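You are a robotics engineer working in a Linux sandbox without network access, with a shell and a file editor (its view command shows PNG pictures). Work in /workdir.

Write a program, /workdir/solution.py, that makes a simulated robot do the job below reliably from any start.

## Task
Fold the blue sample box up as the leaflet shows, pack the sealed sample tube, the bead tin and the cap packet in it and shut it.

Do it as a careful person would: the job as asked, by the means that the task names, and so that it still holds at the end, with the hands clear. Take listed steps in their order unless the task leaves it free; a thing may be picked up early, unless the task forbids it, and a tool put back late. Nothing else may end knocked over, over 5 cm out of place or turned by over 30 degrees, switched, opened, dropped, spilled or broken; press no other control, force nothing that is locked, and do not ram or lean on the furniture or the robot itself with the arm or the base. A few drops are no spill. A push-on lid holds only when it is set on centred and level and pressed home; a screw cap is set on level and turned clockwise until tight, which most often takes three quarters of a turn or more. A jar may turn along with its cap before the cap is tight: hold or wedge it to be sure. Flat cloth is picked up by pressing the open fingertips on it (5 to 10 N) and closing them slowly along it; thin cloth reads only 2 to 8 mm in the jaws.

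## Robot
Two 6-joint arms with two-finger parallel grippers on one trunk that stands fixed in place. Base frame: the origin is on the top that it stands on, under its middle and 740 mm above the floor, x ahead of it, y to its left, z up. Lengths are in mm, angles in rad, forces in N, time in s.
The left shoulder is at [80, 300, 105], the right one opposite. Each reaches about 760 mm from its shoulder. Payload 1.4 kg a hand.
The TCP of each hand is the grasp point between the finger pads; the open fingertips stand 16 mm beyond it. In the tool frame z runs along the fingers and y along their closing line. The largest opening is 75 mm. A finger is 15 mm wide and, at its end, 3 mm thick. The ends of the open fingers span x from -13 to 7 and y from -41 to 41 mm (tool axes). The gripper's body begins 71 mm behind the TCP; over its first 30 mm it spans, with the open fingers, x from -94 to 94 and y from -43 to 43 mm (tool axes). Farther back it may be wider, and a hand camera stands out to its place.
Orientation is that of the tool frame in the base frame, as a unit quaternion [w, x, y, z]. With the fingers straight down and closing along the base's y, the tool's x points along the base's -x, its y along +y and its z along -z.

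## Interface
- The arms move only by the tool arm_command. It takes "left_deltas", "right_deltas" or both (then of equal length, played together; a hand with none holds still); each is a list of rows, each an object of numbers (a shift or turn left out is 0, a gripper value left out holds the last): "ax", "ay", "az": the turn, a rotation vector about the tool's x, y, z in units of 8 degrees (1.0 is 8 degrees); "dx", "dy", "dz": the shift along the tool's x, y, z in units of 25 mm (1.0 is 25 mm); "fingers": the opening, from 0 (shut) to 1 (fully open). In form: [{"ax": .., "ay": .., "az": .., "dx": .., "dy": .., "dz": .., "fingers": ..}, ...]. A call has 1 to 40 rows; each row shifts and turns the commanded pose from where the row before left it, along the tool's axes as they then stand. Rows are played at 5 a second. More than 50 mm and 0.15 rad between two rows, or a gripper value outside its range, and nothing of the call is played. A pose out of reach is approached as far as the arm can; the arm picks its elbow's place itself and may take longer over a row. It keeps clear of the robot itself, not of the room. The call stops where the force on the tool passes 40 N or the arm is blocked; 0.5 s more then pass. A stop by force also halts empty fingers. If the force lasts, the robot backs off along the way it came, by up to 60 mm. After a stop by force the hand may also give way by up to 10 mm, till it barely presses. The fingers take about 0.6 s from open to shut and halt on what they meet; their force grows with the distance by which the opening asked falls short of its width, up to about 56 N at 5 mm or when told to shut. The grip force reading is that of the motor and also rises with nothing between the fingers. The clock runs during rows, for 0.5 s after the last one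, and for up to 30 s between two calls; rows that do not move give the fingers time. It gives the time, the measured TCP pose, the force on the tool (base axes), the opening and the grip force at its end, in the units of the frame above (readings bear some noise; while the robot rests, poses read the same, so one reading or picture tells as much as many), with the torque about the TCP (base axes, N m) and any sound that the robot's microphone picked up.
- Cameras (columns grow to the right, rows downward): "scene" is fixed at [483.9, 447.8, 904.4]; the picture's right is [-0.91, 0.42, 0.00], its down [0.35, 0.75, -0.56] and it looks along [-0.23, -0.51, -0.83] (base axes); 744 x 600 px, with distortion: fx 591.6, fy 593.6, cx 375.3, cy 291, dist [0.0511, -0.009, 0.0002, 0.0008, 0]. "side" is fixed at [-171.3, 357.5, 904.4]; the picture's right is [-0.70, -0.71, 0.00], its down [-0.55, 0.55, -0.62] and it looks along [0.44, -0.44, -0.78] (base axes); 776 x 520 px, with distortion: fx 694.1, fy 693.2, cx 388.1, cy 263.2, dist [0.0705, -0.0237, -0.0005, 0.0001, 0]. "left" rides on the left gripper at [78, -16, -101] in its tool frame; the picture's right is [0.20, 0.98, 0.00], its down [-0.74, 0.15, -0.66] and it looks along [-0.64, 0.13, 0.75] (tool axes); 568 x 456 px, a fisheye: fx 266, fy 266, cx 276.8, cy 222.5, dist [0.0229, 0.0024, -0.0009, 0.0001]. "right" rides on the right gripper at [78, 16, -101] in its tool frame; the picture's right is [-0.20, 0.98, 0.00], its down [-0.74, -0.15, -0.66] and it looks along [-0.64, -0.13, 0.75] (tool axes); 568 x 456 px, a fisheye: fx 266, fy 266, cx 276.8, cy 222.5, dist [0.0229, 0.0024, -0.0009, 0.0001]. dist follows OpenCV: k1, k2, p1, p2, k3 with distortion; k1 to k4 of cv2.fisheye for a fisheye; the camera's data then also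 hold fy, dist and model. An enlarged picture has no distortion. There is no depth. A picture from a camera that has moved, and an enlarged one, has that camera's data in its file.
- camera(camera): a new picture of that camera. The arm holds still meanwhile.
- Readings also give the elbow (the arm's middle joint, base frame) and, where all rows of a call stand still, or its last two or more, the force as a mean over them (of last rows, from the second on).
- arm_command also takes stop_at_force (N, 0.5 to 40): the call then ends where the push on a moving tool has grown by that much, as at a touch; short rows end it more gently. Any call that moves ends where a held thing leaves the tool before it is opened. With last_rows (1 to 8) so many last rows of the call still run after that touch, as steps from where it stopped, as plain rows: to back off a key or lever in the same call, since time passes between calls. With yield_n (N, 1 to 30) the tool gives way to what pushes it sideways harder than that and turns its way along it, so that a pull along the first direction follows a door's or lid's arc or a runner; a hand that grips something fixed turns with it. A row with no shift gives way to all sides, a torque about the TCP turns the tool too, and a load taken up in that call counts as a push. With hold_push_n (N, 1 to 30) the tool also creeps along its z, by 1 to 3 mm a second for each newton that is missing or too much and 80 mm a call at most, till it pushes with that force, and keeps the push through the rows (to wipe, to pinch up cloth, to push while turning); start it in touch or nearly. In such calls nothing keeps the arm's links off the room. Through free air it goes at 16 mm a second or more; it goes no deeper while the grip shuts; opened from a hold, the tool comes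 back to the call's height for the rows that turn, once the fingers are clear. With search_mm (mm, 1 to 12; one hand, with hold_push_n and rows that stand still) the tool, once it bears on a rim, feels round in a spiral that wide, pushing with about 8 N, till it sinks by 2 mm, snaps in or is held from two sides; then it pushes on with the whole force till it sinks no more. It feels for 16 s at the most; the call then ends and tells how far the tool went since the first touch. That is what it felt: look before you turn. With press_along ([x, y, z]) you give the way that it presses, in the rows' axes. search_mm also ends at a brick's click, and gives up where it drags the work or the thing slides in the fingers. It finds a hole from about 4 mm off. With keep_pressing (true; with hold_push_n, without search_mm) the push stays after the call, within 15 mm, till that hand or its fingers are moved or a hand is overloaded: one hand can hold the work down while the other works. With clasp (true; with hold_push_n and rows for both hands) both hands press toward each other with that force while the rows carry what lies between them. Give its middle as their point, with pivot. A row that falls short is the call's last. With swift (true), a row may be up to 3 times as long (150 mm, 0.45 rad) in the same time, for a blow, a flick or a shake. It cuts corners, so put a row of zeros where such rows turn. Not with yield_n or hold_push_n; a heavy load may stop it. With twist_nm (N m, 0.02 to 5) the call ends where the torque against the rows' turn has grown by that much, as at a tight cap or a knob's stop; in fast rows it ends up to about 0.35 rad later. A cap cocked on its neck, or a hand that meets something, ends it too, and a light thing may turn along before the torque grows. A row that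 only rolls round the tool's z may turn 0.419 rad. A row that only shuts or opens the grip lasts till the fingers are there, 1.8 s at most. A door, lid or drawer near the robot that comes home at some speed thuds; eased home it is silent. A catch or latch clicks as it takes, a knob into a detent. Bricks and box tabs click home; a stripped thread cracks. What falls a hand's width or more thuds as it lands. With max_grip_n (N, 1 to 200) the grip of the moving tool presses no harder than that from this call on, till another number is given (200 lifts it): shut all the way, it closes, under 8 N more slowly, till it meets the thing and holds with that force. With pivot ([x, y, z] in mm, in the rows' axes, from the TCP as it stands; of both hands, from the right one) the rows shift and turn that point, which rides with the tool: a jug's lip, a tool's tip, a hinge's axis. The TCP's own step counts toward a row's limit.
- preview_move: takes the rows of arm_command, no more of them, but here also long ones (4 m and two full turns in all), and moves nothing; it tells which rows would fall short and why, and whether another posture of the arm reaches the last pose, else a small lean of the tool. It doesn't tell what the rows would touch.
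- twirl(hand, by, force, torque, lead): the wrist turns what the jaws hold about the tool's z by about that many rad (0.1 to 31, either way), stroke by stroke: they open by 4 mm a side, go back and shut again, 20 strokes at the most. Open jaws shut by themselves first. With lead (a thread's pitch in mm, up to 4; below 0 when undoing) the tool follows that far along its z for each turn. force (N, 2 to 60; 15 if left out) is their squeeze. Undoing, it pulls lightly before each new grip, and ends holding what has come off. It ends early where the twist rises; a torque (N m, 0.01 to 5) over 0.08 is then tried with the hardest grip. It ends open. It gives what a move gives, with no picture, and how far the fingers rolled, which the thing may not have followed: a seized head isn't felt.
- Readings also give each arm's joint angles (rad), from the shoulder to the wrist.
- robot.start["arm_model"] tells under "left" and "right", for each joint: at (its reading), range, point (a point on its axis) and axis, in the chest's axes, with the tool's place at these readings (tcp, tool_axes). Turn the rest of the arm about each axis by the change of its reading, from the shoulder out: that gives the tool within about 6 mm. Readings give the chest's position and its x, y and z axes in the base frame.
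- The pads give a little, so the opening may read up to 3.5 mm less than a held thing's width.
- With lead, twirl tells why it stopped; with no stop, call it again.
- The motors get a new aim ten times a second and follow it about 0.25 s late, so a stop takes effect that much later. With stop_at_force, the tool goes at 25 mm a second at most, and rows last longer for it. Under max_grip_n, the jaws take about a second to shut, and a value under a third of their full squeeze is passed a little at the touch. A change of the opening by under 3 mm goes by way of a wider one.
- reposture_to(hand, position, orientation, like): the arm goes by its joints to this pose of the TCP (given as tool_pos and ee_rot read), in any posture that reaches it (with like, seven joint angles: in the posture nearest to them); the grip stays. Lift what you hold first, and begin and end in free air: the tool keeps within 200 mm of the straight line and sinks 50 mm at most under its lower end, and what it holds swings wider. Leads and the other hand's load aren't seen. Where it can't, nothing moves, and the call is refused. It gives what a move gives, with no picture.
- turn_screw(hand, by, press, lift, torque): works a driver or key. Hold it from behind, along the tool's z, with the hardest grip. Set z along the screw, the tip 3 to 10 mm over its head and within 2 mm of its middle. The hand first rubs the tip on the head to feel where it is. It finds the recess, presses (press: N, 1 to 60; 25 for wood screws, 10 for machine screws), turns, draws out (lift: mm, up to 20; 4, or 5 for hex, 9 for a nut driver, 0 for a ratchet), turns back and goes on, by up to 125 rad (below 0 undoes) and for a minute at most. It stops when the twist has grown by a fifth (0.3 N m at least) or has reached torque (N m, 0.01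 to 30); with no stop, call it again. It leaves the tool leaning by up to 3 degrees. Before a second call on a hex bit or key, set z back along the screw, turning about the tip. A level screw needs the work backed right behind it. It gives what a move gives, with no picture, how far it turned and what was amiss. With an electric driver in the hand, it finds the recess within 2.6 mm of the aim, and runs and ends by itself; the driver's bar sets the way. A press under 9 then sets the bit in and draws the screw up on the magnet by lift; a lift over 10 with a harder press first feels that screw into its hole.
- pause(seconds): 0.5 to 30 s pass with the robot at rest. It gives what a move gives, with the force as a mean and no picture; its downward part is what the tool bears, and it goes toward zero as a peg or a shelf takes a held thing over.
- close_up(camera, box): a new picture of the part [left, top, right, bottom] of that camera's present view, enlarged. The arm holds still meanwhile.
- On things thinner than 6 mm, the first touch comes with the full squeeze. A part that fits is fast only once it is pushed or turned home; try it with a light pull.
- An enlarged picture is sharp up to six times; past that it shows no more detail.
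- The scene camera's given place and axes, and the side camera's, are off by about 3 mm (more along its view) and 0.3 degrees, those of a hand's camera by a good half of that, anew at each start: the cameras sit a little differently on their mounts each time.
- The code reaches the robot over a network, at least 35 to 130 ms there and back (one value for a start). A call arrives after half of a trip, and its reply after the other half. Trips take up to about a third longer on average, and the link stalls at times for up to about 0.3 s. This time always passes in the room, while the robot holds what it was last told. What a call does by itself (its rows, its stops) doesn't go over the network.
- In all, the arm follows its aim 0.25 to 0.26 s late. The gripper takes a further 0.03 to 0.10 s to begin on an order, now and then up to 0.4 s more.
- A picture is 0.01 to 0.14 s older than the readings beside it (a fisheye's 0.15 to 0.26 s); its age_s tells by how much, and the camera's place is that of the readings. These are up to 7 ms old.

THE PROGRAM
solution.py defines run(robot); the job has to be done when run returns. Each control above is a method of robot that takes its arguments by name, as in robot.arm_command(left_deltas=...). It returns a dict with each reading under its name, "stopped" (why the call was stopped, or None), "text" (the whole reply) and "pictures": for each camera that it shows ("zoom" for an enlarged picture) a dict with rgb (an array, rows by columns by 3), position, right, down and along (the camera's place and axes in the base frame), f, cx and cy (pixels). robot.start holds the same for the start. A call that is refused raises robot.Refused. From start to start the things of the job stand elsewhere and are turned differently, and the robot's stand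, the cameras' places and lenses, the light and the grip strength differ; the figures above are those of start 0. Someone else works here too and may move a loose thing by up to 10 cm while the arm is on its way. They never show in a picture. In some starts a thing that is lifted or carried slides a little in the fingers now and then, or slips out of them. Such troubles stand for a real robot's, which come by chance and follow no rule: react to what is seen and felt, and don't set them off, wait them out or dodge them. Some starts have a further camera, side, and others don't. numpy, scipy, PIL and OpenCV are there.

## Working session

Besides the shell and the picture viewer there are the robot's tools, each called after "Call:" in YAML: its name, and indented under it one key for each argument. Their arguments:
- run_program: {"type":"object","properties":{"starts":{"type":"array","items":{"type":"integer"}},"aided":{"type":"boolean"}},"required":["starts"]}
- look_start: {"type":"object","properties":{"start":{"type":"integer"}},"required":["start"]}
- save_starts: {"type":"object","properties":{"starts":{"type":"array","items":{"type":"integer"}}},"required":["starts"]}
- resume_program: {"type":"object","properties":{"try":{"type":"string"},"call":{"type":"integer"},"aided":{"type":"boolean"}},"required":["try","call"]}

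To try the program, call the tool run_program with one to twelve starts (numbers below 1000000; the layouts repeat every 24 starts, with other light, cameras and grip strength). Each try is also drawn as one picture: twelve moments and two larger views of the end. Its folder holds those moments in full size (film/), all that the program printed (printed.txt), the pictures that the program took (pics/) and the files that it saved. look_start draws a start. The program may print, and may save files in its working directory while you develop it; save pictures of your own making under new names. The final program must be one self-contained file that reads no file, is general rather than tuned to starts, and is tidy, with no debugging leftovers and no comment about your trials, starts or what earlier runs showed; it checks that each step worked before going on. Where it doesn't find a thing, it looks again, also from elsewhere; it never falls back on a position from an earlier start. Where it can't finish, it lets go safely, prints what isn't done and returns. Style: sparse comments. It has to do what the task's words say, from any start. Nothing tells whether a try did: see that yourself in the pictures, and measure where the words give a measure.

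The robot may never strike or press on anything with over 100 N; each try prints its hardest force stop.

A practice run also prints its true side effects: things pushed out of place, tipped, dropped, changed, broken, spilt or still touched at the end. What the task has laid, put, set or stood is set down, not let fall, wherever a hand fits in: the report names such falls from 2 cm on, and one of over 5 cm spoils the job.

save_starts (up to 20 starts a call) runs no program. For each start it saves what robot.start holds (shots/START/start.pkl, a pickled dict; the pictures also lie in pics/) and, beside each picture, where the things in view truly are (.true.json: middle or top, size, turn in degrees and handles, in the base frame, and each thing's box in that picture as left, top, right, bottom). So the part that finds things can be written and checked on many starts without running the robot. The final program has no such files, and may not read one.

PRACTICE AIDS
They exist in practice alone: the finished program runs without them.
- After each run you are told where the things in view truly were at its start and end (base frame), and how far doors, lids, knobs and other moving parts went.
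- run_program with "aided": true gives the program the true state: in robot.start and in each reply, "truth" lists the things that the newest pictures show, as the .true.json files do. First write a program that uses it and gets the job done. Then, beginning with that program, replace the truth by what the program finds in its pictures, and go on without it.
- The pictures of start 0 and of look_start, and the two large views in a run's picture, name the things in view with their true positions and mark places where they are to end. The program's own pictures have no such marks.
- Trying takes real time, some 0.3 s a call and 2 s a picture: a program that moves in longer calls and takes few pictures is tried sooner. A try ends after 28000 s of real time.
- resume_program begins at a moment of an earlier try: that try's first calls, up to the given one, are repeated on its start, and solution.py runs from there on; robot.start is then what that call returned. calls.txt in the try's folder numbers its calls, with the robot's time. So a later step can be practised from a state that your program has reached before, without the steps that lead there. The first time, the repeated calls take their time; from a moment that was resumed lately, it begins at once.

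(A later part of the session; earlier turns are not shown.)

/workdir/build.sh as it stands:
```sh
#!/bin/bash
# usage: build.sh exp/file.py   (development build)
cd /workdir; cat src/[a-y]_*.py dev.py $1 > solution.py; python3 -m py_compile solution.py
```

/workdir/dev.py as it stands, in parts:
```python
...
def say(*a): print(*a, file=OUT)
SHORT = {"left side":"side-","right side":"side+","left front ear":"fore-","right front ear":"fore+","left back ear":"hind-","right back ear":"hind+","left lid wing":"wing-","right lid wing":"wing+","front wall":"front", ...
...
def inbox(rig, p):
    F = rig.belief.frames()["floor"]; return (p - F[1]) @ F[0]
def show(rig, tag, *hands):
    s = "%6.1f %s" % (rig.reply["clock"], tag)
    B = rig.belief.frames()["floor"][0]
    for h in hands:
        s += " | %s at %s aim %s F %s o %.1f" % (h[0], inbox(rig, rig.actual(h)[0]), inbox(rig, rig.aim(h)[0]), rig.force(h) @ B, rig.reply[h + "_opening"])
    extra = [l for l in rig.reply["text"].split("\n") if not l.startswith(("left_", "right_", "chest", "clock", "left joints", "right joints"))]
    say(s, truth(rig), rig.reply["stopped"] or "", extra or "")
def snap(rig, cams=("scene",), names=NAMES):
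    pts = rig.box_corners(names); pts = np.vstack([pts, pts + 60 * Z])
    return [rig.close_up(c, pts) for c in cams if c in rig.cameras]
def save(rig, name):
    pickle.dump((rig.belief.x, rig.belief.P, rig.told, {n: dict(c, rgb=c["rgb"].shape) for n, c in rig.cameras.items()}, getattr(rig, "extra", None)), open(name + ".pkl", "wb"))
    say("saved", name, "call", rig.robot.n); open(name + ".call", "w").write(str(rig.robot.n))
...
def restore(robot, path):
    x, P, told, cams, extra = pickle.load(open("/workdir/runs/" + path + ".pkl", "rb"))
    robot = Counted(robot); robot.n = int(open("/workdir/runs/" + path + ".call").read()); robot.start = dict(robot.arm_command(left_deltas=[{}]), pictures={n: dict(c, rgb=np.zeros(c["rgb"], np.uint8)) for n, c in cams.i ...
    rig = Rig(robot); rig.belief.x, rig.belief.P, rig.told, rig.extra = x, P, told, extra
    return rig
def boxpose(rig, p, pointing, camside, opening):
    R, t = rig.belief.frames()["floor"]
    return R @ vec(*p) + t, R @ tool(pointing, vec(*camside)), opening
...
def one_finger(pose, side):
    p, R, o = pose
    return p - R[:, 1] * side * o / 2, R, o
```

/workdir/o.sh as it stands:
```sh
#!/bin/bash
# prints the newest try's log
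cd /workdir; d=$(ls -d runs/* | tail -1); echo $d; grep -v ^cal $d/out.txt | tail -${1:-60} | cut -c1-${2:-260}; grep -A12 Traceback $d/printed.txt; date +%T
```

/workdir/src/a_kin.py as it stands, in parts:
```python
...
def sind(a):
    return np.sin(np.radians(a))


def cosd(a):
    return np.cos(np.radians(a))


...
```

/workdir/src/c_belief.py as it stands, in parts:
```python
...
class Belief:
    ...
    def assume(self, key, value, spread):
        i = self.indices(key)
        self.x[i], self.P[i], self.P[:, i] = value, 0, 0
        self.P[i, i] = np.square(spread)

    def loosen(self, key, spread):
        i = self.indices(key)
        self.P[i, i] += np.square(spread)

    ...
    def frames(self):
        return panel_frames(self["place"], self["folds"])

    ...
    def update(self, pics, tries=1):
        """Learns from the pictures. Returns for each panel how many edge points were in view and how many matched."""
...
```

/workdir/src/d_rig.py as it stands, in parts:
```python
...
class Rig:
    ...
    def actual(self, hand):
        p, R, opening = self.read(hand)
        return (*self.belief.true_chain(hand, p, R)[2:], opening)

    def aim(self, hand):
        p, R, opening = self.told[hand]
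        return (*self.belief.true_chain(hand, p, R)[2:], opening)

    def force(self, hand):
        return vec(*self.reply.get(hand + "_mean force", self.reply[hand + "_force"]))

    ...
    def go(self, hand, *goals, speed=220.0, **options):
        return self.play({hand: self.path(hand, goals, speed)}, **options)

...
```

```bash
cd /workdir && cat dev.py exp/e4.py tools.py
```

```text
# ---------------------------------------------------------------- development aids
import pickle, time
np.set_printoptions(precision=1, suppress=True, linewidth=200)
OUT = open("out.txt", "a", buffering=1)
def say(*a): print(*a, file=OUT)
SHORT = {"left side":"side-","right side":"side+","left front ear":"fore-","right front ear":"fore+","left back ear":"hind-","right back ear":"hind+","left lid wing":"wing-","right lid wing":"wing+","front wall":"front","wall top":"rim","inner wall":"inner","back wall":"back","lid":"lid","lid flap":"flap"}
def truth(rig, r=None):
    T = (r or rig.reply).get("truth") or []
    s = ""
    for t in T:
        if t["name"] == "blue sample box": s = "box %s %s tilt %s " % (t["centre"], t["yaw"], t["tilt"]) + s
        n = SHORT.get(t["name"][16:])
        if n and abs(t["now"]) >= 0.5: s += "%s=%g " % (n, t["now"])
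    return s
def inbox(rig, p):
    F = rig.belief.frames()["floor"]; return (p - F[1]) @ F[0]
def show(rig, tag, *hands):
    s = "%6.1f %s" % (rig.reply["clock"], tag)
    B = rig.belief.frames()["floor"][0]
    for h in hands:
        s += " | %s at %s aim %s F %s o %.1f" % (h[0], inbox(rig, rig.actual(h)[0]), inbox(rig, rig.aim(h)[0]), rig.force(h) @ B, rig.reply[h + "_opening"])
    extra = [l for l in rig.reply["text"].split("\n") if not l.startswith(("left_", "right_", "chest", "clock", "left joints", "right joints"))]
    say(s, truth(rig), rig.reply["stopped"] or "", extra or "")
def snap(rig, cams=("scene",), names=NAMES):
    pts = rig.box_corners(names); pts = np.vstack([pts, pts + 60 * Z])
    return [rig.close_up(c, pts) for c in cams if c in rig.cameras]
def save(rig, name):
    pickle.dump((rig.belief.x, rig.belief.P, rig.told, {n: dict(c, rgb=c["rgb"].shape) for n, c in rig.cameras.items()}, getattr(rig, "extra", None)), open(name + ".pkl", "wb"))
    say("saved", name, "call", rig.robot.n); open(name + ".call", "w").write(str(rig.robot.n))
class Counted:
    def __init__(self, robot): self.r, self.n, self.start = robot, 0, robot.start
    def __getattr__(self, k):
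        f = getattr(self.r, k)
        if k == "Refused": return f
        def g(**a):
            self.n += 1
            return f(**a)
        return g
def restore(robot, path):
    x, P, told, cams, extra = pickle.load(open("/workdir/runs/" + path + ".pkl", "rb"))
    robot = Counted(robot); robot.n = int(open("/workdir/runs/" + path + ".call").read()); robot.start = dict(robot.arm_command(left_deltas=[{}]), pictures={n: dict(c, rgb=np.zeros(c["rgb"], np.uint8)) for n, c in cams.items()})
    rig = Rig(robot); rig.belief.x, rig.belief.P, rig.told, rig.extra = x, P, told, extra
    return rig
def boxpose(rig, p, pointing, camside, opening):
    R, t = rig.belief.frames()["floor"]
    return R @ vec(*p) + t, R @ tool(pointing, vec(*camside)), opening
def calibrate(rig, hand, n=4):
    b = rig.belief; c = b.frames()["floor"][1]
    foot = vec(60, 300 * SIGN[hand], 0)
    c = vec(max(c[0], 250), c[1], 0)
    d = unit(c - foot); lat = np.cross(Z, d); near = np.linalg.norm(c - foot) < 330
    for k, (back, fw, sd, roll, z) in enumerate([(0, 0, 0, 0, 100), (30, 20, 25, 45, 80), (30, 10, -25, -45, 80), (0, 5, 0, 0, 60)][:n]):
        if not near: back += 50; fw += 15
        R = turn(lat, -fw) @ turn(d, sd) @ turn(Z, roll) @ tool(-Z, -d)
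        ok = rig.go(hand, (c - back * d + z * Z, R, FULL)); rig.go(hand, rig.aim(hand))
        a = inbox(rig, rig.actual(hand)[0])
        counts = b.update([rig.picture(hand)], 5)
        say("cal", hand, ok, sum(counts.values()), inbox(rig, rig.actual(hand)[0]) - a)
def begin(robot):
    rig = Rig(Counted(robot)); b = rig.belief
    pics = [dict(p, camera=n, grippers={h: rig.read(h) for h in SIGN}) for n, p in rig.cameras.items()]
    place, score = find_blank([b.view(pics[0])]); b.assume("place", place, [12, 12, 3])
    for p in pics: b.update([p], 4)
    return rig
def park(rig, hand):
    p = rig.aim(hand)
    rig.go(hand, (vec(p[0][0], p[0][1], max(p[0][2], 100)), p[1]), (vec(330, 330 * SIGN[hand], 120), DOWN))
def one_finger(pose, side):
    p, R, o = pose
    return p - R[:, 1] * side * o / 2, R, o
def run(robot):
    rig = restore(robot, "010_start21/state"); b = rig.belief
    P = lambda p, z=-Z, x=(0, 1, 0), o=0: boxpose(rig, p, z, x, o)
    for t, d in ((10, 12), (25, 8), (40, 5)):
        zr = (sind(t), 0, -cosd(t))
        F = lambda x, z: one_finger(P((x, 0, z), zr, o=50), -1)
        def fin(tag):
            p, R, o = rig.actual("right"); show(rig, tag + " finger %s" % inbox(rig, p - R[:, 1] * o / 2), "right")
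        say("tilt", t, inbox(rig, F(0, 0)[0]))
        rig.go("right", F(-135, 25), F(-135, 8)); fin("over")
        for x, z in [(-132, 0.3), (-124, 0.3), (-124 + d, 0.3)]:
            rig.go("right", F(x, z), speed=40); fin("in")
        def arc(a, r): return F(-81.5 - r * cosd(a), 1.6 + r * sind(a))
        for a in (3, 7, 12, 20, 30):
            rig.go("right", arc(a, 42.3 - d), speed=40); fin("arc %d" % a)
        if "side-" in truth(rig): break
    else: return
    snap(rig, ("scene",), ["side-"])
    save(rig, "state")
    for top in (60, 90, 110, 130, 150):
        rig.go("right", *[arc(a, 32) for a in range(30, top + 1, 10)], speed=60); fin("top %d" % top)
        rig.go("right", *[arc(a, 32) for a in range(top, 10, -10)], speed=60); fin("back")
        rig.reply = rig.robot.pause(seconds=3); show(rig, "later")
    snap(rig, ("scene", "side"))
import cv2, numpy as np, sys, glob, json, pickle
def montage(files, out, cols=3, scale=1.0):
    ims=[cv2.imread(f) if isinstance(f,str) else f for f in files]
    ims=[cv2.resize(i,None,fx=scale,fy=scale,interpolation=cv2.INTER_AREA if scale<1 else cv2.INTER_CUBIC) for i in ims]
    h=max(i.shape[0] for i in ims); w=max(i.shape[1] for i in ims)
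    rows=(len(ims)+cols-1)//cols
    M=np.zeros((rows*h,cols*w,3),np.uint8)
    for k,i in enumerate(ims):
        r,c=divmod(k,cols); M[r*h:r*h+i.shape[0],c*w:c*w+i.shape[1]]=i
        if isinstance(files[k],str):
            cv2.putText(M,'/'.join(files[k].split('/')[-3:]),(c*w+3,r*h+14),0,0.45,(0,255,255),1)
    cv2.imwrite(out,M)
def load(png):
    c=json.load(open(png[:-4]+'.json'))
    for k in ('position','right','down','along'): c[k]=np.array(c[k],float)
    c['rgb']=cv2.imread(png)[:,:,::-1].copy()
    return c
def project(c,P):
    P=np.asarray(P,float)-c['position']
    x,y,z=P@c['right'],P@c['down'],P@c['along']
    fy=c.get('fy',c['f']); m=c.get('model')
    if m=='fisheye':
        r=np.hypot(x,y)+1e-9; t=np.arctan2(r,z); k=c['dist']
        d=t*(1+k[0]*t**2+k[1]*t**4+k[2]*t**6+k[3]*t**8)
        u,v=d*x/r,d*y/r
    else:
        u,v=x/z,y/z
        if m=='radial':
            k1,k2,p1,p2,k3=c['dist']; r2=u*u+v*v; g=1+k1*r2+k2*r2**2+k3*r2**3
            u,v=u*g+2*p1*u*v+p2*(r2+2*u*u), v*g+p1*(r2+2*v*v)+2*p2*u*v
    return np.stack([c['f']*u+c['cx'],fy*v+c['cy']],-1)
def rectify(c,centre,yaw,xr,yr,z,res):
    xs=np.arange(xr[0],xr[1],1/res); ys=np.arange(yr[1],yr[0],-1/res)
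    X,Y=np.meshgrid(xs,ys); a=np.radians(yaw)
    P=np.stack([centre[0]+X*np.cos(a)-Y*np.sin(a),centre[1]+X*np.sin(a)+Y*np.cos(a),X*0+z],-1)
    uv=project(c,P).astype(np.float32)
    return cv2.remap(c['rgb'],uv[...,0],uv[...,1],cv2.INTER_CUBIC)
```

View /workdir/start0/pics/000_scene.png

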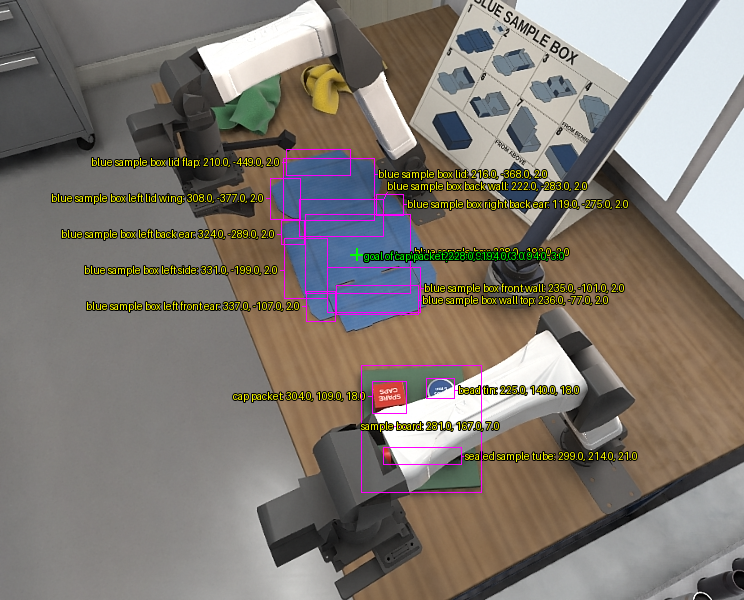

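```bash
cd /workdir && ls runs runs/* | head -80; ./o.sh 40; cat exp/e3.py; nproc; free -g
```

```text
runs:
003_start12
004_start22
005_start22
006_start13
006_start7
007_start12
008_start21
009_start21
010_start21
011_start21

runs/003_start12:
calls.txt
film
film.png
pics
printed.txt
solution.py

runs/004_start22:
calls.txt
film
film.png
pics
printed.txt
solution.py

runs/005_start22:
calls.txt
film
film.png
log.pkl
pics
printed.txt
solution.py

runs/006_start13:
calls.txt
film
film.png
fit.pkl
log.pkl
o.txt
pics
printed.txt
solution.py

runs/006_start7:
calls.txt
film
film.png
fit.pkl
log.pkl
o.txt
pics
printed.txt
solution.py

runs/007_start12:
calls.txt
film
film.png
log.pkl
pics
printed.txt
solution.py

runs/008_start21:
calls.txt
film
film.png
out.txt
pics
printed.txt
solution.py
state.pkl

runs/009_start21:
calls.txt
runs/011_start21
tilt 10 [24.6 -0.   4.3]
  39.5 over finger [-133.1   -0.7    8.5] | r at [-108.6   -0.7   13. ] aim [-110.4   -0.    12.3] F [0.4 0.4 0.7] o 49.8 box [225.0, -154.0, 2.0] 123.0 tilt 0   
  40.5 in finger [-130.    -1.3    0.5] | r at [-105.5   -1.3    5.1] aim [-107.4   -0.     4.6] F [-0.8 -1.2  1.4] o 49.8 box [225.0, -155.0, 2.0] 123.0 tilt 0   
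  41.5 in finger [-123.6   -1.5    0.1] | r at [-99.   -1.5   4.4] aim [-99.4  -0.    4.6] F [-0.3 -1.2  0.5] o 49.9 box [225.0, -155.0, 2.0] 123.0 tilt 0   
  42.6 in finger [-121.5   -0.9   -0.3] | r at [-96.6  -0.6   3. ] aim [-87.4  -0.    4.6] F [-4.6 -0.8  1.2] o 50.2 box [225.0, -155.0, 2.0] 123.0 tilt 0   
  43.4 arc 3 finger [-121.3   -1.     1.5] | r at [-96.4  -0.6   4.8] aim [-87.1  -0.    7.5] F [-3.8  0.7 -1.2] o 50.2 box [225.0, -155.0, 2.0] 123.0 tilt 0 side-=1.8   
  44.2 arc 7 finger [-121.3   -1.1    3.9] | r at [-96.4  -0.7   7.2] aim [-87.   -0.    9.6] F [-4.5  1.9 -1.5] o 50.2 box [225.0, -155.0, 2.0] 123.0 tilt 0 side-=4.6   
  44.9 arc 12 finger [-112.1   -2.     6.4] | r at [-87.6  -1.8  10.6] aim [-86.5  -0.   12.2] F [ 0.  -0.4 -0.9] o 49.8 box [225.0, -155.0, 2.0] 123.0 tilt 0 side-=0.7   
  45.7 arc 20 finger [-110.3   -1.    11.1] | r at [-85.8  -0.9  15.5] aim [-85.4  -0.   16.3] F [-0.7  0.1 -0.3] o 49.8 box [225.0, -155.0, 2.0] 123.0 tilt 0 side-=0.7   
  46.5 arc 30 finger [-105.9   -1.4   15.9] | r at [-81.4  -1.4  20.4] aim [-83.1  -0.   21.1] F [-0.   0.7 -1.1] o 49.8 box [225.0, -155.0, 2.0] 123.0 tilt 0 side-=0.7   
saved state call 41
  48.0 top 60 finger [-95.6  -2.   28.6] | r at [-71.1  -2.   33. ] aim [-72.9  -0.   33.7] F [-0.3 -0.3  0.1] o 49.8 box [225.0, -155.0, 2.0] 123.0 tilt 0 side-=0.7   
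  49.6 back finger [-108.3   -1.5   12.6] | r at [-83.8  -1.5  17.1] aim [-87.   -0.   16.9] F [ 1.8  1.5 -0.4] o 49.8 box [225.0, -155.0, 2.0] 123.0 tilt 0 side-=0.7   
  53.1 later box [225.0, -155.0, 2.0] 123.0 tilt 0 side-=0.7   
  55.1 top 90 finger [-81.2  -2.1  33.2] | r at [-56.7  -2.1  37.6] aim [-56.9  -0.   37.9] F [-0.2  0.1 -0.1] o 49.8 box [225.0, -155.0, 2.0] 123.0 tilt 0 side-=0.7   
  57.3 back finger [-108.7   -0.7   12.6] | r at [-84.2  -0.8  17.2] aim [-87.   -0.   16.9] F [0.5 0.3 0.8] o 49.8 box [225.0, -155.0, 2.0] 123.0 tilt 0 side-=0.7   
  60.9 later box [225.0, -155.0, 2.0] 123.0 tilt 0 side-=0.7   
  63.3 top 110 finger [-69.2  -1.4  31.3] | r at [-44.7  -1.3  35.8] aim [-45.9  -0.   36. ] F [-0.5 -0.6 -0.2] o 49.8 box [225.0, -155.0, 2.0] 123.0 tilt 0 side-=0.7   
  65.8 back finger [-108.5   -2.    13.4] | r at [-84.   -2.   17.9] aim [-87.   -0.   16.9] F [ 0.1  0.1 -0.2] o 49.8 box [225.0, -155.0, 2.0] 123.0 tilt 0 side-=0.7   
  69.4 later box [225.0, -155.0, 2.0] 123.0 tilt 0 side-=0.7   
  72.2 top 130 finger [-65.9  -3.5  28.9] | r at [-41.8  -3.4  32.7] aim [-36.3  -0.   30.5] F [-13.1   0.2  12.8] o 48.9 box [225.0, -155.0, 2.0] 123.0 tilt 0 side-=0.7   
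  75.2 back finger [-109.    -1.7   13.4] | r at [-84.5  -1.7  17.7] aim [-87.   -0.   16.9] F [-0.   0.7  1.2] o 49.8 box [225.0, -155.0, 2.0] 123.0 tilt 0 side-=0.7   
  78.8 later box [225.0, -155.0, 2.0] 123.0 tilt 0 side-=0.7   
  82.0 top 150 finger [-64.9  -5.6  24.9] | r at [-41.1  -5.6  28. ] aim [-29.2  -0.   21.9] F [-21.8   1.4  24.6] o 48.1 box [224.0, -153.0, 2.0] 123.0 tilt 0 side-=0.7   
  85.4 back finger [-109.6   -1.    13.7] | r at [-85.1  -1.1  18.1] aim [-87.   -0.   16.9] F [ 0.7 -0.1 -0.3] o 49.8 box [224.0, -153.0, 2.0] 123.0 tilt 0 side-=0.7   
  89.0 later box [224.0, -154.0, 2.0] 123.0 tilt 0 side-=0.7   
12:37:44
def run(robot):
    rig = restore(robot, "009_start21/state"); b = rig.belief
    P = lambda p, z=-Z, x=(0, 1, 0), o=0: boxpose(rig, p, z, x, o)
    t = 40; zr = (sind(t), 0, -cosd(t))
    rig.go("right", P((-140, 0, 70), zr), P((-140, 0, 10), zr)); show(rig, "r", "right")
    zl = (-sind(25), 0.1, -cosd(25))
    rig.go("left", P((80, -20, 90), zl, (1, 0.3, 0)), P((45, -20, 15), zl, (1, 0.3, 0))); show(rig, "l", "left")
    rig.go("left", P((45, -20, 3), zl, (1, 0.3, 0)), P((45, -20, -1), zl, (1, 0.3, 0)), speed=40); show(rig, "l", "left")
    snap(rig, ("scene",), ["side-", "floor"])
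    save(rig, "state")
    for x, z in [(-135, 2), (-135, 0.5), (-130, 0.5), (-124, 0.5), (-118, 0.5), (-114, 0.5)]:
        rig.go("right", P((x, 0, z), zr), speed=40); show(rig, "in", "right", "left")
    snap(rig, ("scene",), ["side-"])
    def arc(a, r): return P((-81.5 - r * cosd(a), 0, 1.6 + r * sind(a)), zr)
    for a in (5, 10, 20, 30, 45, 60, 75, 90):
        rig.go("right", arc(a, 32), speed=40); show(rig, "arc %d" % a, "right")
        if a in (10, 45): snap(rig, ("scene",), ["side-"])
    for top in (90, 110, 130, 150):
        rig.go("right", *[arc(a, 32) for a in range(50, top + 1, 10)], speed=60); show(rig, "top %d" % top, "right")
        rig.go("right", *[arc(a, 32) for a in range(top, 20, -10)], speed=60); show(rig, "back", "right")
        rig.reply = rig.robot.pause(seconds=3); show(rig, "later", "right")
    snap(rig, ("scene", "side"))
2
               total        used        free      shared  buff/cache   available
Mem:               3           0           3           0           0           3
Swap:              0           0           0
```

```bash
cd /workdir && cat > exp/e5.py <<'EOF'
def run(robot):
    rig = restore(robot, "010_start21/state"); b = rig.belief
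    P = lambda p, z=-Z, x=(0, 1, 0), o=0: boxpose(rig, p, z, x, o)
    p, R, o = rig.aim("left"); rig.go("left", (p - 2 * Z, R, o), speed=40); show(rig, "l", "left")
    def angle():
        return [t["now"] for t in rig.reply["truth"] if t["name"].endswith("left side")][0]
    for t, d in ((25, 14), (10, 30), (40, 8), (25, 25)):
        zr = (sind(t), 0, -cosd(t))
        F = lambda x, z, o=30: one_finger(P((x, 0, z), zr, o=o), -1)
        def fin(tag):
            p, R, o = rig.actual("right"); show(rig, tag + " finger %s" % inbox(rig, p - R[:, 1] * o / 2), "right")
        say("tilt", t, d)
        rig.go("right", F(-135, 25), F(-135, 8)); fin("over")
        for x, z in [(-132, 0.3), (-124, 0.3), (-124 + d, 0.3)]:
            rig.go("right", F(x, z), speed=40); fin("in")
        def arc(a, r, o=30): return F(-81.5 - r * cosd(a), 1.6 + r * sind(a), o)
        for z in (3, 5, 7, 9, 12, 15):
            rig.go("right", F(-124 + d, z), speed=40); fin("up %d" % z)
        if angle() > 10: break
    else: return
    snap(rig, ("scene",), ["side-"])
    save(rig, "state")
    for top in (60, 90, 110, 130, 150):
        rig.go("right", *[arc(a, 32, 0) for a in range(30, top + 1, 10)], speed=60); fin("top %d" % top)
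        rig.go("right", *[arc(a, 32, 0) for a in range(top, 10, -10)], speed=60); fin("back")
        rig.reply = rig.robot.pause(seconds=3); show(rig, "later")
    snap(rig, ("scene", "side"))
EOF
./build.sh exp/e5.py
```

```text
(no output)
```

Call:
resume_program:
  try: "010_start21"
  call: 30
  aided: true

```text
start 21: the program ran to its end; ended at 76 s after 42 calls; force stops 0; side effects: sample box is still touched; picture: runs/012_start21/film.png
truly, at the start (base frame, mm): blue sample box middle [225.0, -154.0, 2.0], turned 123.0 degrees; sealed sample tube middle [193.0, 187.0, 21.0], turned 81.0 degrees; blue sample box inside top [224.0, -155.0, 3.0], turned 123.0 degrees; bead tin middle [281.0, 131.0, 18.0], turned 81.0 degrees; cap packet middle [294.0, 214.0, 18.0], turned 85.0 degrees; blue sample box left front ear middle [359.0, -191.0, 2.0], turned to -0.0 degrees (shut 90.0, open 0.0); blue sample box left side middle [281.0, -241.0, 2.0], turned to 0.0 degrees (shut 90.0, open 0.0); blue sample box left back ear middle [205.0, -290.0, 2.0], turned to 0.0 degrees (shut 90.0, open 0.0); sample board middle [243.0, 179.0, 7.0], turned 81.0 degrees; blue sample box front wall middle [301.0, -105.0, 2.0], turned to -0.0 degrees (shut 90.0, open 0.0); blue sample box wall top middle [322.0, -92.0, 2.0], turned to -0.0 degrees (shut 90.0, open 0.0); blue sample box inner wall middle [343.0, -78.0, 2.0], turned to 0.0 degrees (shut 90.0, open 0.0); blue sample box back wall middle [149.0, -204.0, 2.0], turned to -0.0 degrees (shut 90.0, open 0.0); blue sample box left lid wing middle [125.0, -330.0, 2.0], turned to 0.0 degrees (shut 90.0, open 0.0); blue sample box right front ear middle [247.0, -18.0, 2.0], turned to -0.0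 degrees (shut 90.0, open 0.0); blue sample box lid middle [77.0, -250.0, 2.0], turned to 0.0 degrees (shut 90.0, open 0.0)
truly, at the end (base frame, mm): blue sample box middle [225.0, -155.0, 2.0], turned 123.0 degrees; sealed sample tube middle [193.0, 187.0, 21.0], turned 81.0 degrees; blue sample box inside top [224.0, -156.0, 3.0], turned 123.0 degrees; bead tin middle [281.0, 131.0, 18.0], turned 81.0 degrees; cap packet middle [294.0, 214.0, 18.0], turned 85.0 degrees; blue sample box left side middle [281.0, -242.0, 2.0], turned to 0.2 degrees (shut 90.0, open 0.0); blue sample box right side middle [169.0, -69.0, 2.0], turned to 0.0 degrees (shut 90.0, open 0.0); blue sample box right front ear middle [247.0, -18.0, 2.0], turned to 0.0 degrees (shut 90.0, open 0.0); blue sample box front wall middle [301.0, -106.0, 2.0], turned to 0.0 degrees (shut 90.0, open 0.0); blue sample box left front ear middle [359.0, -191.0, 2.0], turned to 0.0 degrees (shut 90.0, open 0.0); blue sample box left back ear middle [205.0, -291.0, 2.0], turned to 0.1 degrees (shut 90.0, open 0.0); blue sample box wall top middle [322.0, -93.0, 2.0], turned to -0.0 degrees (shut 90.0, open 0.0); blue sample box right back ear middle [94.0, -118.0, 2.0], turned to 0.0 degrees (shut 90.0, open 0.0); blue sample box back wall middle [149.0, -204.0, 2.0], turned to 0.0 degrees (shut 90.0, open 0.0); blue sample box inner wall middle [343.0, -79.0, 2.0], turned to -0.0 degrees (shut 90.0, open 0.0); blue sample box left lid wing middle [125.0, -331.0, 2.0], turned to -0.0 degrees (shut 90.0, open 0.0)
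truly, parts that move: blue sample box left front ear turns from 90 (shut) to 0 (open) degrees: -0 at the start, -0 to -0 on the way, 0 at the end; blue sample box left side turns from 90 (shut) to 0 (open) degrees: 0 at the start, 0 to 6.8 on the way, 0.2 at the end; blue sample box left back ear turns from 90 (shut) to 0 (open) degrees: 0 at the start, 0 to 0.1 on the way, 0.1 at the end; blue sample box front wall turns from 90 (shut) to 0 (open) degrees: -0 at the start, -0 to -0 on the way, 0 at the end; blue sample box wall top turns from 90 (shut) to 0 (open) degrees: -0 at the start, -0 to -0 on the way, -0 at the end; blue sample box inner wall turns from 90 (shut) to 0 (open) degrees: 0 at the start, 0 to 0 on the way, -0 at the end; blue sample box back wall turns from 90 (shut) to 0 (open) degrees: -0 at the start, -0 to -0 on the way, 0 at the end; blue sample box left lid wing turns from 90 (shut) to 0 (open) degrees: 0 at the start, 0 to 0 on the way, -0 at the end
```

```bash
cd /workdir && ./o.sh 70 | sed 's/box \[.*tilt 0//'
```

```text
runs/012_start21
  38.7 l | l at [ 47.3 -18.4   3.9] aim [ 45. -20.  -3.] F [ 3.9 -1.8 13.7] o 0.0    
tilt 25 14
  39.9 over finger [-132.8   -0.6    7.9] | r at [-119.3   -0.6   14.3] aim [-121.4   -0.    14.3] F [-0.8 -1.   1.4] o 30.0    
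  40.9 in finger [-130.4   -0.4    0.7] | r at [-116.9   -0.4    7.1] aim [-118.4   -0.     6.6] F [0.1 0.8 0.9] o 30.0    
  41.9 in finger [-127.8   -0.8    0.5] | r at [-114.    -0.7    6.6] aim [-110.4   -0.     6.6] F [-4.1 -0.1  6.4] o 30.1    
  42.9 in finger [-126.1   -0.2   -0. ] | r at [-112.     0.2    5.4] aim [-96.4  -0.    6.6] F [-9.6 -0.9 13.3] o 30.3    
  43.7 up 3 finger [-121.2   -1.2    0.5] | r at [-107.2   -0.9    6.1] aim [-96.4  -0.    9.3] F [-3.9  0.   3.7] o 30.1    
  44.5 up 5 finger [-121.4   -1.4    0.8] | r at [-107.4   -1.1    6.5] aim [-96.4  -0.   11.3] F [-3.2  0.4  0.6] o 30.3    
  45.3 up 7 finger [-121.5   -2.3    1.7] | r at [-107.5   -2.     7.4] aim [-96.4  -0.   13.3] F [-3.8  1.3 -0.2] o 30.3    
  46.2 up 9 finger [-111.    -1.5    7.4] | r at [-97.4  -1.3  13.7] aim [-96.4  -0.   15.3] F [ 0.8  1.5 -0.3] o 30.0    
  47.2 up 12 finger [-110.1   -1.2   10.6] | r at [-96.5  -1.1  17. ] aim [-96.4  -0.   18.3] F [-0.4  0.  -1.8] o 30.0    
  48.0 up 15 finger [-110.    -0.9   13.4] | r at [-96.4  -0.9  19.8] aim [-96.4  -0.   21.3] F [ 0.5 -0.3 -0.3] o 30.0    
tilt 10 30
  49.2 over finger [-132.3   -1.9    8.7] | r at [-117.6   -2.    11.5] aim [-120.2   -0.    10.6] F [-0.1  0.6  0.4] o 30.0    
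  50.1 in finger [-129.9   -2.3    0.9] | r at [-115.2   -2.3    3.6] aim [-117.2   -0.     2.9] F [-0.4 -0.   1.2] o 30.0    
  51.2 in finger [-123.    -1.3    0.7] | r at [-108.3   -1.3    3.4] aim [-109.2   -0.     2.9] F [-0.9 -0.1 -0.2] o 30.0    
  52.6 in finger [-120.2   -2.     1.2] | r at [-104.8   -1.6    2.1] aim [-79.2  -0.    2.9] F [-12.    0.3   3.3] o 30.9  side-=1   
  53.4 up 3 finger [-120.4   -2.1    2.7] | r at [-105.    -1.7    3.6] aim [-79.2  -0.    5.6] F [-8.3  0.6  0.1] o 30.8  side-=2.5   
  54.2 up 5 finger [-120.3   -2.     3.8] | r at [-105.    -1.6    4.7] aim [-79.2  -0.    7.6] F [-7.7  1.5 -1. ] o 30.8  side-=4.2   
  55.0 up 7 finger [-120.4   -2.     5.9] | r at [-105.1   -1.5    6.7] aim [-79.2  -0.    9.6] F [-7.3  0.7 -1.6] o 30.8  side-=6.8   
  55.8 up 9 finger [-99.6  -2.    9.1] | r at [-84.8  -1.8  11.4] aim [-79.2  -0.   11.6] F [-0.3 -1.9 -1. ] o 30.0    
  56.6 up 12 finger [-94.3  -2.2  11.5] | r at [-79.5  -2.2  14.1] aim [-79.2  -0.   14.6] F [-0.6 -0.6  0.3] o 30.0    
  57.4 up 15 finger [-94.1  -2.2  14.5] | r at [-79.3  -2.2  17.2] aim [-79.2  -0.   17.6] F [ 0.1  1.1 -1.2] o 30.0    
tilt 40 8
  59.1 over finger [-133.8   -3.     9.5] | r at [-122.3   -3.    19.2] aim [-123.5   -0.    17.6] F [ 0.8 -1.  -0.4] o 30.0    
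  60.1 in finger [-131.2   -2.6    0.7] | r at [-119.7   -2.5   10.4] aim [-120.5   -0.     9.9] F [-0.   0.9  0.7] o 30.0    
  61.3 in finger [-129.5   -2.3    0.7] | r at [-117.8   -2.    10.1] aim [-112.5   -0.     9.9] F [-9.7 -2.5 11. ] o 30.0    
  62.3 in finger [-127.4   -0.6   -0.4] | r at [-115.5   -0.4    8.7] aim [-104.5   -0.     9.9] F [-13.8  -3.3  17. ] o 30.1    
  63.1 up 3 finger [-125.9   -2.2    0.7] | r at [-113.9   -1.9    9.8] aim [-104.5   -0.    12.6] F [-9.5 -2.  10.1] o 30.1    
  63.9 up 5 finger [-122.1   -2.2    1.8] | r at [-110.3   -1.9   11.1] aim [-104.5   -0.    14.6] F [-1.9 -0.8  1.4] o 30.1    
  64.7 up 7 finger [-121.9   -2.4    1.9] | r at [-110.1   -2.    11.2] aim [-104.5   -0.    16.6] F [-3.7  0.5  2.1] o 30.1    
  65.4 up 9 finger [-117.4   -1.2    7. ] | r at [-105.8   -1.1   16.5] aim [-104.5   -0.    18.6] F [-0.9 -1.4  0.2] o 30.0    
  66.2 up 12 finger [-116.1   -1.2    9.6] | r at [-104.6   -1.1   19.2] aim [-104.5   -0.    21.6] F [ 0.6  0.9 -0.9] o 30.0    
  67.0 up 15 finger [-115.2   -1.9   12.8] | r at [-103.7   -1.9   22.4] aim [-104.5   -0.    24.6] F [ 0.3  0.6 -0.5] o 30.0    
tilt 25 25
  68.2 over finger [-133.3   -3.6    8.7] | r at [-119.8   -3.5   15.2] aim [-121.4   -0.    14.3] F [ 0.3 -0.3  0.1] o 30.0    
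  69.2 in finger [-130.7   -2.4    0.7] | r at [-117.2   -2.3    7.2] aim [-118.4   -0.     6.6] F [-3.2 -0.   2.3] o 30.0    
  70.2 in finger [-128.9   -2.5    0.6] | r at [-115.1   -2.4    6.7] aim [-110.4   -0.     6.6] F [-3.5 -1.7  6.1] o 30.1    
  71.6 in finger [-125.4   -0.4   -1.3] | r at [-110.9    0.2    3.5] aim [-85.4  -0.    6.6] F [-12.3  -1.7  17.3] o 30.6    
  72.4 up 3 finger [-126.3   -2.1   -0.2] | r at [-111.8   -1.4    4.6] aim [-85.4  -0.    9.3] F [-11.9  -1.   12.7] o 30.6    
  73.2 up 5 finger [-121.1   -2.5    0.4] | r at [-106.7   -1.9    5.5] aim [-85.4  -0.   11.3] F [-7.4  0.5  4.3] o 30.6    
  73.9 up 7 finger [-121.2   -2.9    1. ] | r at [-106.7   -2.3    6. ] aim [-85.4  -0.   13.3] F [-5.5  1.9  0.5] o 30.6    
  74.7 up 9 finger [-121.4   -3.     1.5] | r at [-106.9   -2.4    6.5] aim [-85.4  -0.   15.3] F [-7.   1.9 -1. ] o 30.6  side-=1.1   
  75.5 up 12 finger [-101.1   -2.9   10.3] | r at [-87.5  -2.8  16.5] aim [-85.4  -0.   18.3] F [-0.4 -1.2 -0.9] o 30.0    
  76.3 up 15 finger [-98.9  -2.3  14.1] | r at [-85.3  -2.2  20.4] aim [-85.4  -0.   21.3] F [-0.9  1.  -0.8] o 30.0    
12:41:22
```

```bash
cd /workdir && cat >> dev.py <<'EOF'
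def angle(rig, name):
    return next((t["now"] for t in rig.reply.get("truth") or [] if SHORT.get(t["name"][16:]) == name), np.nan)
EOF
cat > exp/e5.py <<'EOF'
def run(robot):
    rig = restore(robot, "010_start21/state"); b = rig.belief
    P = lambda p, z=-Z, x=(0, 1, 0), o=0: boxpose(rig, p, z, x, o)
    p, R, o = rig.aim("left"); rig.go("left", (p - 3 * Z, R, o), speed=40); show(rig, "l", "left")
    for t, d, dt in ((5, 30, 0), (0, 30, 0), (-5, 30, 0), (5, 45, 1), (10, 45, 1)):
        def F(x, z, o=30, a=0):
            return one_finger(P((x, 0, z), (sind(t - dt * a), 0, -cosd(t - dt * a)), o=o), -1)
        def fin(tag):
            p, R, o = rig.actual("right"); B = b.frames()["floor"][0]; zz = R[:, 2] @ B
            say(tag, inbox(rig, p - R[:, 1] * o / 2), "tilt %.1f" % np.degrees(np.arctan2(zz[0], -zz[2])), rig.force("right") @ B, angle(rig, "side-"))
        say("tilt", t, d, dt)
        rig.go("right", F(-135, 25), F(-135, 8))
        for x, z in [(-130, 0.0), (-122, 0.0), (-124 + d, -0.5)]:
            rig.go("right", F(x, z), speed=60); fin("in")
        for z in (4, 7, 10, 13, 17, 22, 27):
            a = np.degrees(np.arcsin(z / 42))
            rig.go("right", F(-81.5 - 42 * cosd(a) + d, z, a=a), speed=40); fin("up %d" % z)
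            if angle(rig, "side-") < 2 and z > 5: break
        else: break
    snap(rig, ("scene",), ["side-"])
    save(rig, "state")
EOF
./build.sh exp/e5.py
```

```text
(no output)
```

Call:
resume_program:
  try: "010_start21"
  call: 30
  aided: true

```text
start 21: the program ran to its end; ended at 73 s after 38 calls; force stops 0; side effects: sample box is still touched; picture: runs/013_start21/film.png
truly, at the start (base frame, mm): blue sample box middle [225.0, -154.0, 2.0], turned 123.0 degrees; sealed sample tube middle [193.0, 187.0, 21.0], turned 81.0 degrees; blue sample box inside top [224.0, -155.0, 3.0], turned 123.0 degrees; bead tin middle [281.0, 131.0, 18.0], turned 81.0 degrees; cap packet middle [294.0, 214.0, 18.0], turned 85.0 degrees; blue sample box left front ear middle [359.0, -191.0, 2.0], turned to -0.0 degrees (shut 90.0, open 0.0); blue sample box left side middle [281.0, -241.0, 2.0], turned to 0.0 degrees (shut 90.0, open 0.0); blue sample box left back ear middle [205.0, -290.0, 2.0], turned to 0.0 degrees (shut 90.0, open 0.0); sample board middle [243.0, 179.0, 7.0], turned 81.0 degrees; blue sample box front wall middle [301.0, -105.0, 2.0], turned to -0.0 degrees (shut 90.0, open 0.0); blue sample box wall top middle [322.0, -92.0, 2.0], turned to -0.0 degrees (shut 90.0, open 0.0); blue sample box inner wall middle [343.0, -78.0, 2.0], turned to 0.0 degrees (shut 90.0, open 0.0); blue sample box back wall middle [149.0, -204.0, 2.0], turned to -0.0 degrees (shut 90.0, open 0.0); blue sample box left lid wing middle [125.0, -330.0, 2.0], turned to 0.0 degrees (shut 90.0, open 0.0); blue sample box right front ear middle [247.0, -18.0, 2.0], turned to -0.0 degrees (shut 90.0, open 0.0); blue sample box lid middle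 [77.0, -250.0, 2.0], turned to 0.0 degrees (shut 90.0, open 0.0)
truly, at the end (base frame, mm): blue sample box middle [222.0, -152.0, 2.0], turned 123.0 degrees; sealed sample tube middle [193.0, 187.0, 21.0], turned 81.0 degrees; blue sample box inside top [221.0, -153.0, 3.0], turned 123.0 degrees; bead tin middle [281.0, 131.0, 18.0], turned 81.0 degrees; cap packet middle [294.0, 214.0, 18.0], turned 85.0 degrees; blue sample box left side middle [278.0, -238.0, 6.0], turned to 11.4 degrees (shut 90.0, open 0.0); blue sample box right side middle [166.0, -66.0, 2.0], turned to 0.1 degrees (shut 90.0, open 0.0); blue sample box right front ear middle [244.0, -15.0, 2.0], turned to 0.1 degrees (shut 90.0, open 0.0); blue sample box front wall middle [298.0, -103.0, 2.0], turned to 0.1 degrees (shut 90.0, open 0.0); blue sample box left back ear middle [203.0, -287.0, 6.0], turned to 0.1 degrees (shut 90.0, open 0.0); blue sample box left front ear middle [356.0, -187.0, 6.0], turned to 0.1 degrees (shut 90.0, open 0.0); blue sample box wall top middle [319.0, -89.0, 2.0], turned to -0.0 degrees (shut 90.0, open 0.0); blue sample box back wall middle [146.0, -202.0, 2.0], turned to 0.0 degrees (shut 90.0, open 0.0); blue sample box right back ear middle [91.0, -115.0, 2.0], turned to 0.1 degrees (shut 90.0, open 0.0); blue sample box inner wall middle [340.0, -76.0, 2.0], turned to -0.0 degrees (shut 90.0, open 0.0); blue sample box left lid wing middle [123.0, -328.0, 2.0], turned to -0.0 degrees (shut 90.0, open 0.0)
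truly, parts that move: blue sample box left front ear turns from 90 (shut) to 0 (open) degrees: -0 at the start, -0 to 0.1 on the way, 0.1 at the end; blue sample box left side turns from 90 (shut) to 0 (open) degrees: 0 at the start, 0 to 33.8 on the way, 11.4 at the end; blue sample box left back ear turns from 90 (shut) to 0 (open) degrees: 0 at the start, 0 to 0.1 on the way, 0.1 at the end; blue sample box front wall turns from 90 (shut) to 0 (open) degrees: -0 at the start, -0 to 0.1 on the way, 0.1 at the end; blue sample box wall top turns from 90 (shut) to 0 (open) degrees: -0 at the start, -0 to -0 on the way, -0 at the end; blue sample box inner wall turns from 90 (shut) to 0 (open) degrees: 0 at the start, 0 to 0 on the way, -0 at the end; blue sample box back wall turns from 90 (shut) to 0 (open) degrees: -0 at the start, -0 to 0.1 on the way, 0 at the end; blue sample box left lid wing turns from 90 (shut) to 0 (open) degrees: 0 at the start, 0 to 0 on the way, -0 at the end
```

```bash
cd /workdir && ./o.sh 70 | sed 's/box \[.*tilt 0//'
```

```text
runs/013_start21
  38.8 l | l at [ 47.3 -18.3   3.8] aim [ 45. -20.  -4.] F [ 4.7 -1.4 14.7] o 0.0    
tilt 5 30 0
in [-128.3   -1.3   -0.4] tilt 5.7 [0.6 0.1 1.5] 0.0
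in [-126.2   -1.7   -0.4] tilt 4.2 [-3.5 -0.6  3. ] -0.0
in [-110.4   -2.6    2.2] tilt 0.5 [-5.5 -0.   7.2] 0.0
up 4 [-95.4  -1.6   3.3] tilt 4.4 [-0.5  1.3 -0.1] -0.0
up 7 [-92.6  -1.3   5.4] tilt 5.0 [ 0.3  0.1 -1. ] -0.0
tilt 0 30 0
in [-129.6   -1.9    1.8] tilt 0.2 [-1.1 -2.4  8.1] -0.0
in [-128.5   -2.3    2.3] tilt -1.5 [-3.7 -1.9 13.3] -0.0
in [-115.9   -2.2    5.5] tilt -6.0 [-8.3 -2.1 11.1] 0.0
up 4 [-94.6  -1.5   4.4] tilt -0.2 [-1.4  0.1 -0.7] 0.0
up 7 [-92.   -1.1   6.4] tilt 0.1 [-0.   0.7 -0.6] 0.0
tilt -5 30 0
in [-131.6   -1.5    4.4] tilt -5.2 [-2.  -3.1 16.9] -0.0
in [-130.5   -1.6    5.4] tilt -7.1 [-3.2 -2.4 16. ] -0.0
in [-118.4   -2.1    8.7] tilt -12.3 [-7.9 -0.  10.3] 0.0
up 4 [-107.8   -1.8    8.1] tilt -9.4 [-4.4 -1.6  5.2] 0.0
up 7 [-93.6  -2.    6.9] tilt -5.2 [ 0.1  0.1 -0.4] 0.0
tilt 5 45 1
in [-129.7   -1.4    0.3] tilt 5.3 [-0.1  0.4  0.4] 0.0
in [-122.8   -1.6   -0.3] tilt 4.9 [-2.1 -0.9 -0.5] 0.0
in [-97.1  -3.    2.4] tilt 0.6 [-4.9 -1.3  6.2] -0.0
up 4 [-77.9  -2.2   3.9] tilt -0.2 [ 0.3 -0.8  0. ] 0.0
up 7 [-76.   -2.    6.9] tilt -3.9 [0.3 0.1 0.2] 0.0
tilt 10 45 1
in [-129.1   -0.5    0.6] tilt 10.3 [-0.9 -0.6  0.3] 0.0
in [-125.4   -0.6   -0. ] tilt 9.2 [-1.7 -1.9  2. ] 0.0
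in [-118.8   -0.8    3.5] tilt -0.8 [-16.6   0.9  14.3] 5.5
up 4 [-116.6   -1.4    7.9] tilt -6.1 [-13.1  -0.4   0.5] 10.8
up 7 [-115.1   -1.6   12.4] tilt -9.7 [-12.9  -0.1  -0.8] 16.9
up 10 [-112.4   -2.2   19.3] tilt -13.8 [-13.9  -0.2   1.8] 26.6
up 13 [-109.1   -1.8   23.7] tilt -17.6 [-13.9  -0.2   1.8] 33.8
up 17 [-79.5   0.6  13.9] tilt -9.3 [-2.1 -0.4 -0.3] 11.4
up 22 [-77.6   0.8  13.4] tilt -8.7 [-2.5  0.7 -0.3] 11.4
up 27 [-77.4   0.8  13.4] tilt -8.7 [-1.3 -0.8  0.2] 11.4
saved state call 68
12:44:56
```

```bash
cd /workdir && cat > exp/e5.py <<'EOF'
def run(robot):
    rig = restore(robot, "013_start21/state"); b = rig.belief
    P = lambda p, z=-Z, x=(0, 1, 0), o=0: boxpose(rig, p, z, x, o)
    p, R, o = rig.aim("right"); rig.go("right", (p + 40 * Z, R, o))
    p, R, o = rig.aim("left"); rig.go("left", (p + 2 * Z, R, o), speed=40)
    b.loosen("place", [4, 4, 1]); b.assume("side-", 11, 3)
    def F(x, z, t): return P((x, 0, z), (sind(t), 0, -cosd(t)))
    rig.go("right", F(-140, 60, 40))
    say(b.update(snap(rig, ("scene", "side")), 2), b["place"], b["side-"])
    def fin(tag):
        p, R, o = rig.actual("right"); B = b.frames()["floor"][0]; zz = R[:, 2] @ B
        say("%.1f" % rig.reply["clock"], tag, inbox(rig, p), "tilt %.1f" % np.degrees(np.arctan2(zz[0], -zz[2])), rig.force("right") @ B, angle(rig, "side-"))
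    rig.go("right", F(-135, 10, 40)); fin("over")
    rig.go("right", F(-132, 2, 40), F(-120, 2, 40), speed=50); fin("under")
    def arc(a, r): return F(-81.5 - r * cosd(a) - 4 * sind(a), 1.6 + r * sind(a) - 4 * cosd(a), 40)
    last = 20
    for top in (45, 60, 75, 90, 105, 120, 135, 150, 165):
        rig.go("right", *[arc(a, 34) for a in range(last, top + 1, 5)], speed=80); fin("top %d" % top)
        if top == 90:
            rig.reply = rig.robot.pause(seconds=5); fin("held")
        last = max(15, top - 55)
        rig.go("right", *[arc(a, 34) for a in range(top, last - 1, -5)], speed=80); fin("back")
        rig.reply = rig.robot.pause(seconds=3); fin("later")
    rig.reply = rig.robot.pause(seconds=20); fin("later")
    snap(rig, ("scene", "side"))
EOF
./build.sh exp/e5.py
```

```text
(no output)
```

Call:
resume_program:
  try: "013_start21"
  call: 68
  aided: true

```text
start 21: the program ran to its end; ended at 193 s after 39 calls; force stops 0; side effects: sample box is still touched; sample box left side is still touched; picture: runs/014_start21/film.png
truly, at the start (base frame, mm): blue sample box middle [225.0, -154.0, 2.0], turned 123.0 degrees; sealed sample tube middle [193.0, 187.0, 21.0], turned 81.0 degrees; blue sample box inside top [224.0, -155.0, 3.0], turned 123.0 degrees; bead tin middle [281.0, 131.0, 18.0], turned 81.0 degrees; cap packet middle [294.0, 214.0, 18.0], turned 85.0 degrees; blue sample box left front ear middle [359.0, -191.0, 2.0], turned to -0.0 degrees (shut 90.0, open 0.0); blue sample box left side middle [281.0, -241.0, 2.0], turned to 0.0 degrees (shut 90.0, open 0.0); blue sample box left back ear middle [205.0, -290.0, 2.0], turned to 0.0 degrees (shut 90.0, open 0.0); sample board middle [243.0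, 179.0, 7.0], turned 81.0 degrees; blue sample box front wall middle [301.0, -105.0, 2.0], turned to -0.0 degrees (shut 90.0, open 0.0); blue sample box wall top middle [322.0, -92.0, 2.0], turned to -0.0 degrees (shut 90.0, open 0.0); blue sample box inner wall middle [343.0, -78.0, 2.0], turned to 0.0 degrees (shut 90.0, open 0.0); blue sample box back wall middle [149.0, -204.0, 2.0], turned to -0.0 degrees (shut 90.0, open 0.0); blue sample box left lid wing middle [125.0, -330.0, 2.0], turned to 0.0 degrees (shut 90.0, open 0.0); blue sample box right front ear middle [247.0, -18.0, 2.0], turned to -0.0 degrees (shut 90.0, open 0.0); blue sample box lid middle [77.0, -250.0, 2.0], turned to 0.0 degrees (shut 90.0, open 0.0)
truly, at the end (base frame, mm): blue sample box middle [223.0, -154.0, 2.0], turned 123.0 degrees; sealed sample tube middle [193.0, 187.0, 21.0], turned 81.0 degrees; blue sample box inside top [222.0, -155.0, 3.0], turned 123.0 degrees; bead tin middle [281.0, 131.0, 18.0], turned 81.0 degrees; cap packet middle [294.0, 214.0, 18.0], turned 85.0 degrees; blue sample box left side middle [265.0, -217.0, 22.0], turned to 108.1 degrees (shut 90.0, open 0.0); blue sample box right side middle [166.0, -68.0, 2.0], turned to 0.5 degrees (shut 90.0, open 0.0); blue sample box front wall middle [299.0, -104.0, 2.0], turned to 0.0 degrees (shut 90.0, open 0.0); blue sample box right front ear middle [244.0, -17.0, 2.0], turned to 0.1 degrees (shut 90.0, open 0.0); blue sample box left back ear middle [194.0, -271.0, 24.0], turned to -16.3 degrees (shut 90.0, open 0.0); blue sample box left front ear middle [345.0, -172.0, 24.0], turned to -16.3 degrees (shut 90.0, open 0.0); blue sample box wall top middle [320.0, -91.0, 2.0], turned to -0.0 degrees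 (shut 90.0, open 0.0); blue sample box right back ear middle [91.0, -118.0, 2.0], turned to 0.1 degrees (shut 90.0, open 0.0); blue sample box back wall middle [148.0, -204.0, 2.0], turned to 0.0 degrees (shut 90.0, open 0.0); blue sample box inner wall middle [340.0, -77.0, 2.0], turned to -0.0 degrees (shut 90.0, open 0.0); blue sample box left lid wing middle [125.0, -331.0, 2.0], turned to -0.0 degrees (shut 90.0, open 0.0)
truly, parts that move: blue sample box left front ear turns from 90 (shut) to 0 (open) degrees: -0 at the start, -26.7 to 0.1 on the way, -16.3 at the end; blue sample box left side turns from 90 (shut) to 0 (open) degrees: 0 at the start, 0 to 146.8 on the way, 108.1 at the end; blue sample box left back ear turns from 90 (shut) to 0 (open) degrees: 0 at the start, -26.6 to 0.1 on the way, -16.3 at the end; blue sample box front wall turns from 90 (shut) to 0 (open) degrees: -0 at the start, -0 to 0.1 on the way, 0 at the end; blue sample box wall top turns from 90 (shut) to 0 (open) degrees: -0 at the start, -0 to -0 on the way, -0 at the end; blue sample box inner wall turns from 90 (shut) to 0 (open) degrees: 0 at the start, 0 to 0 on the way, -0 at the end; blue sample box back wall turns from 90 (shut) to 0 (open) degrees: -0 at the start, -0 to 0.2 on the way, 0 at the end; blue sample box left lid wing turns from 90 (shut) to 0 (open) degrees: 0 at the start, 0 to 0 on the way, -0 at the end
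```

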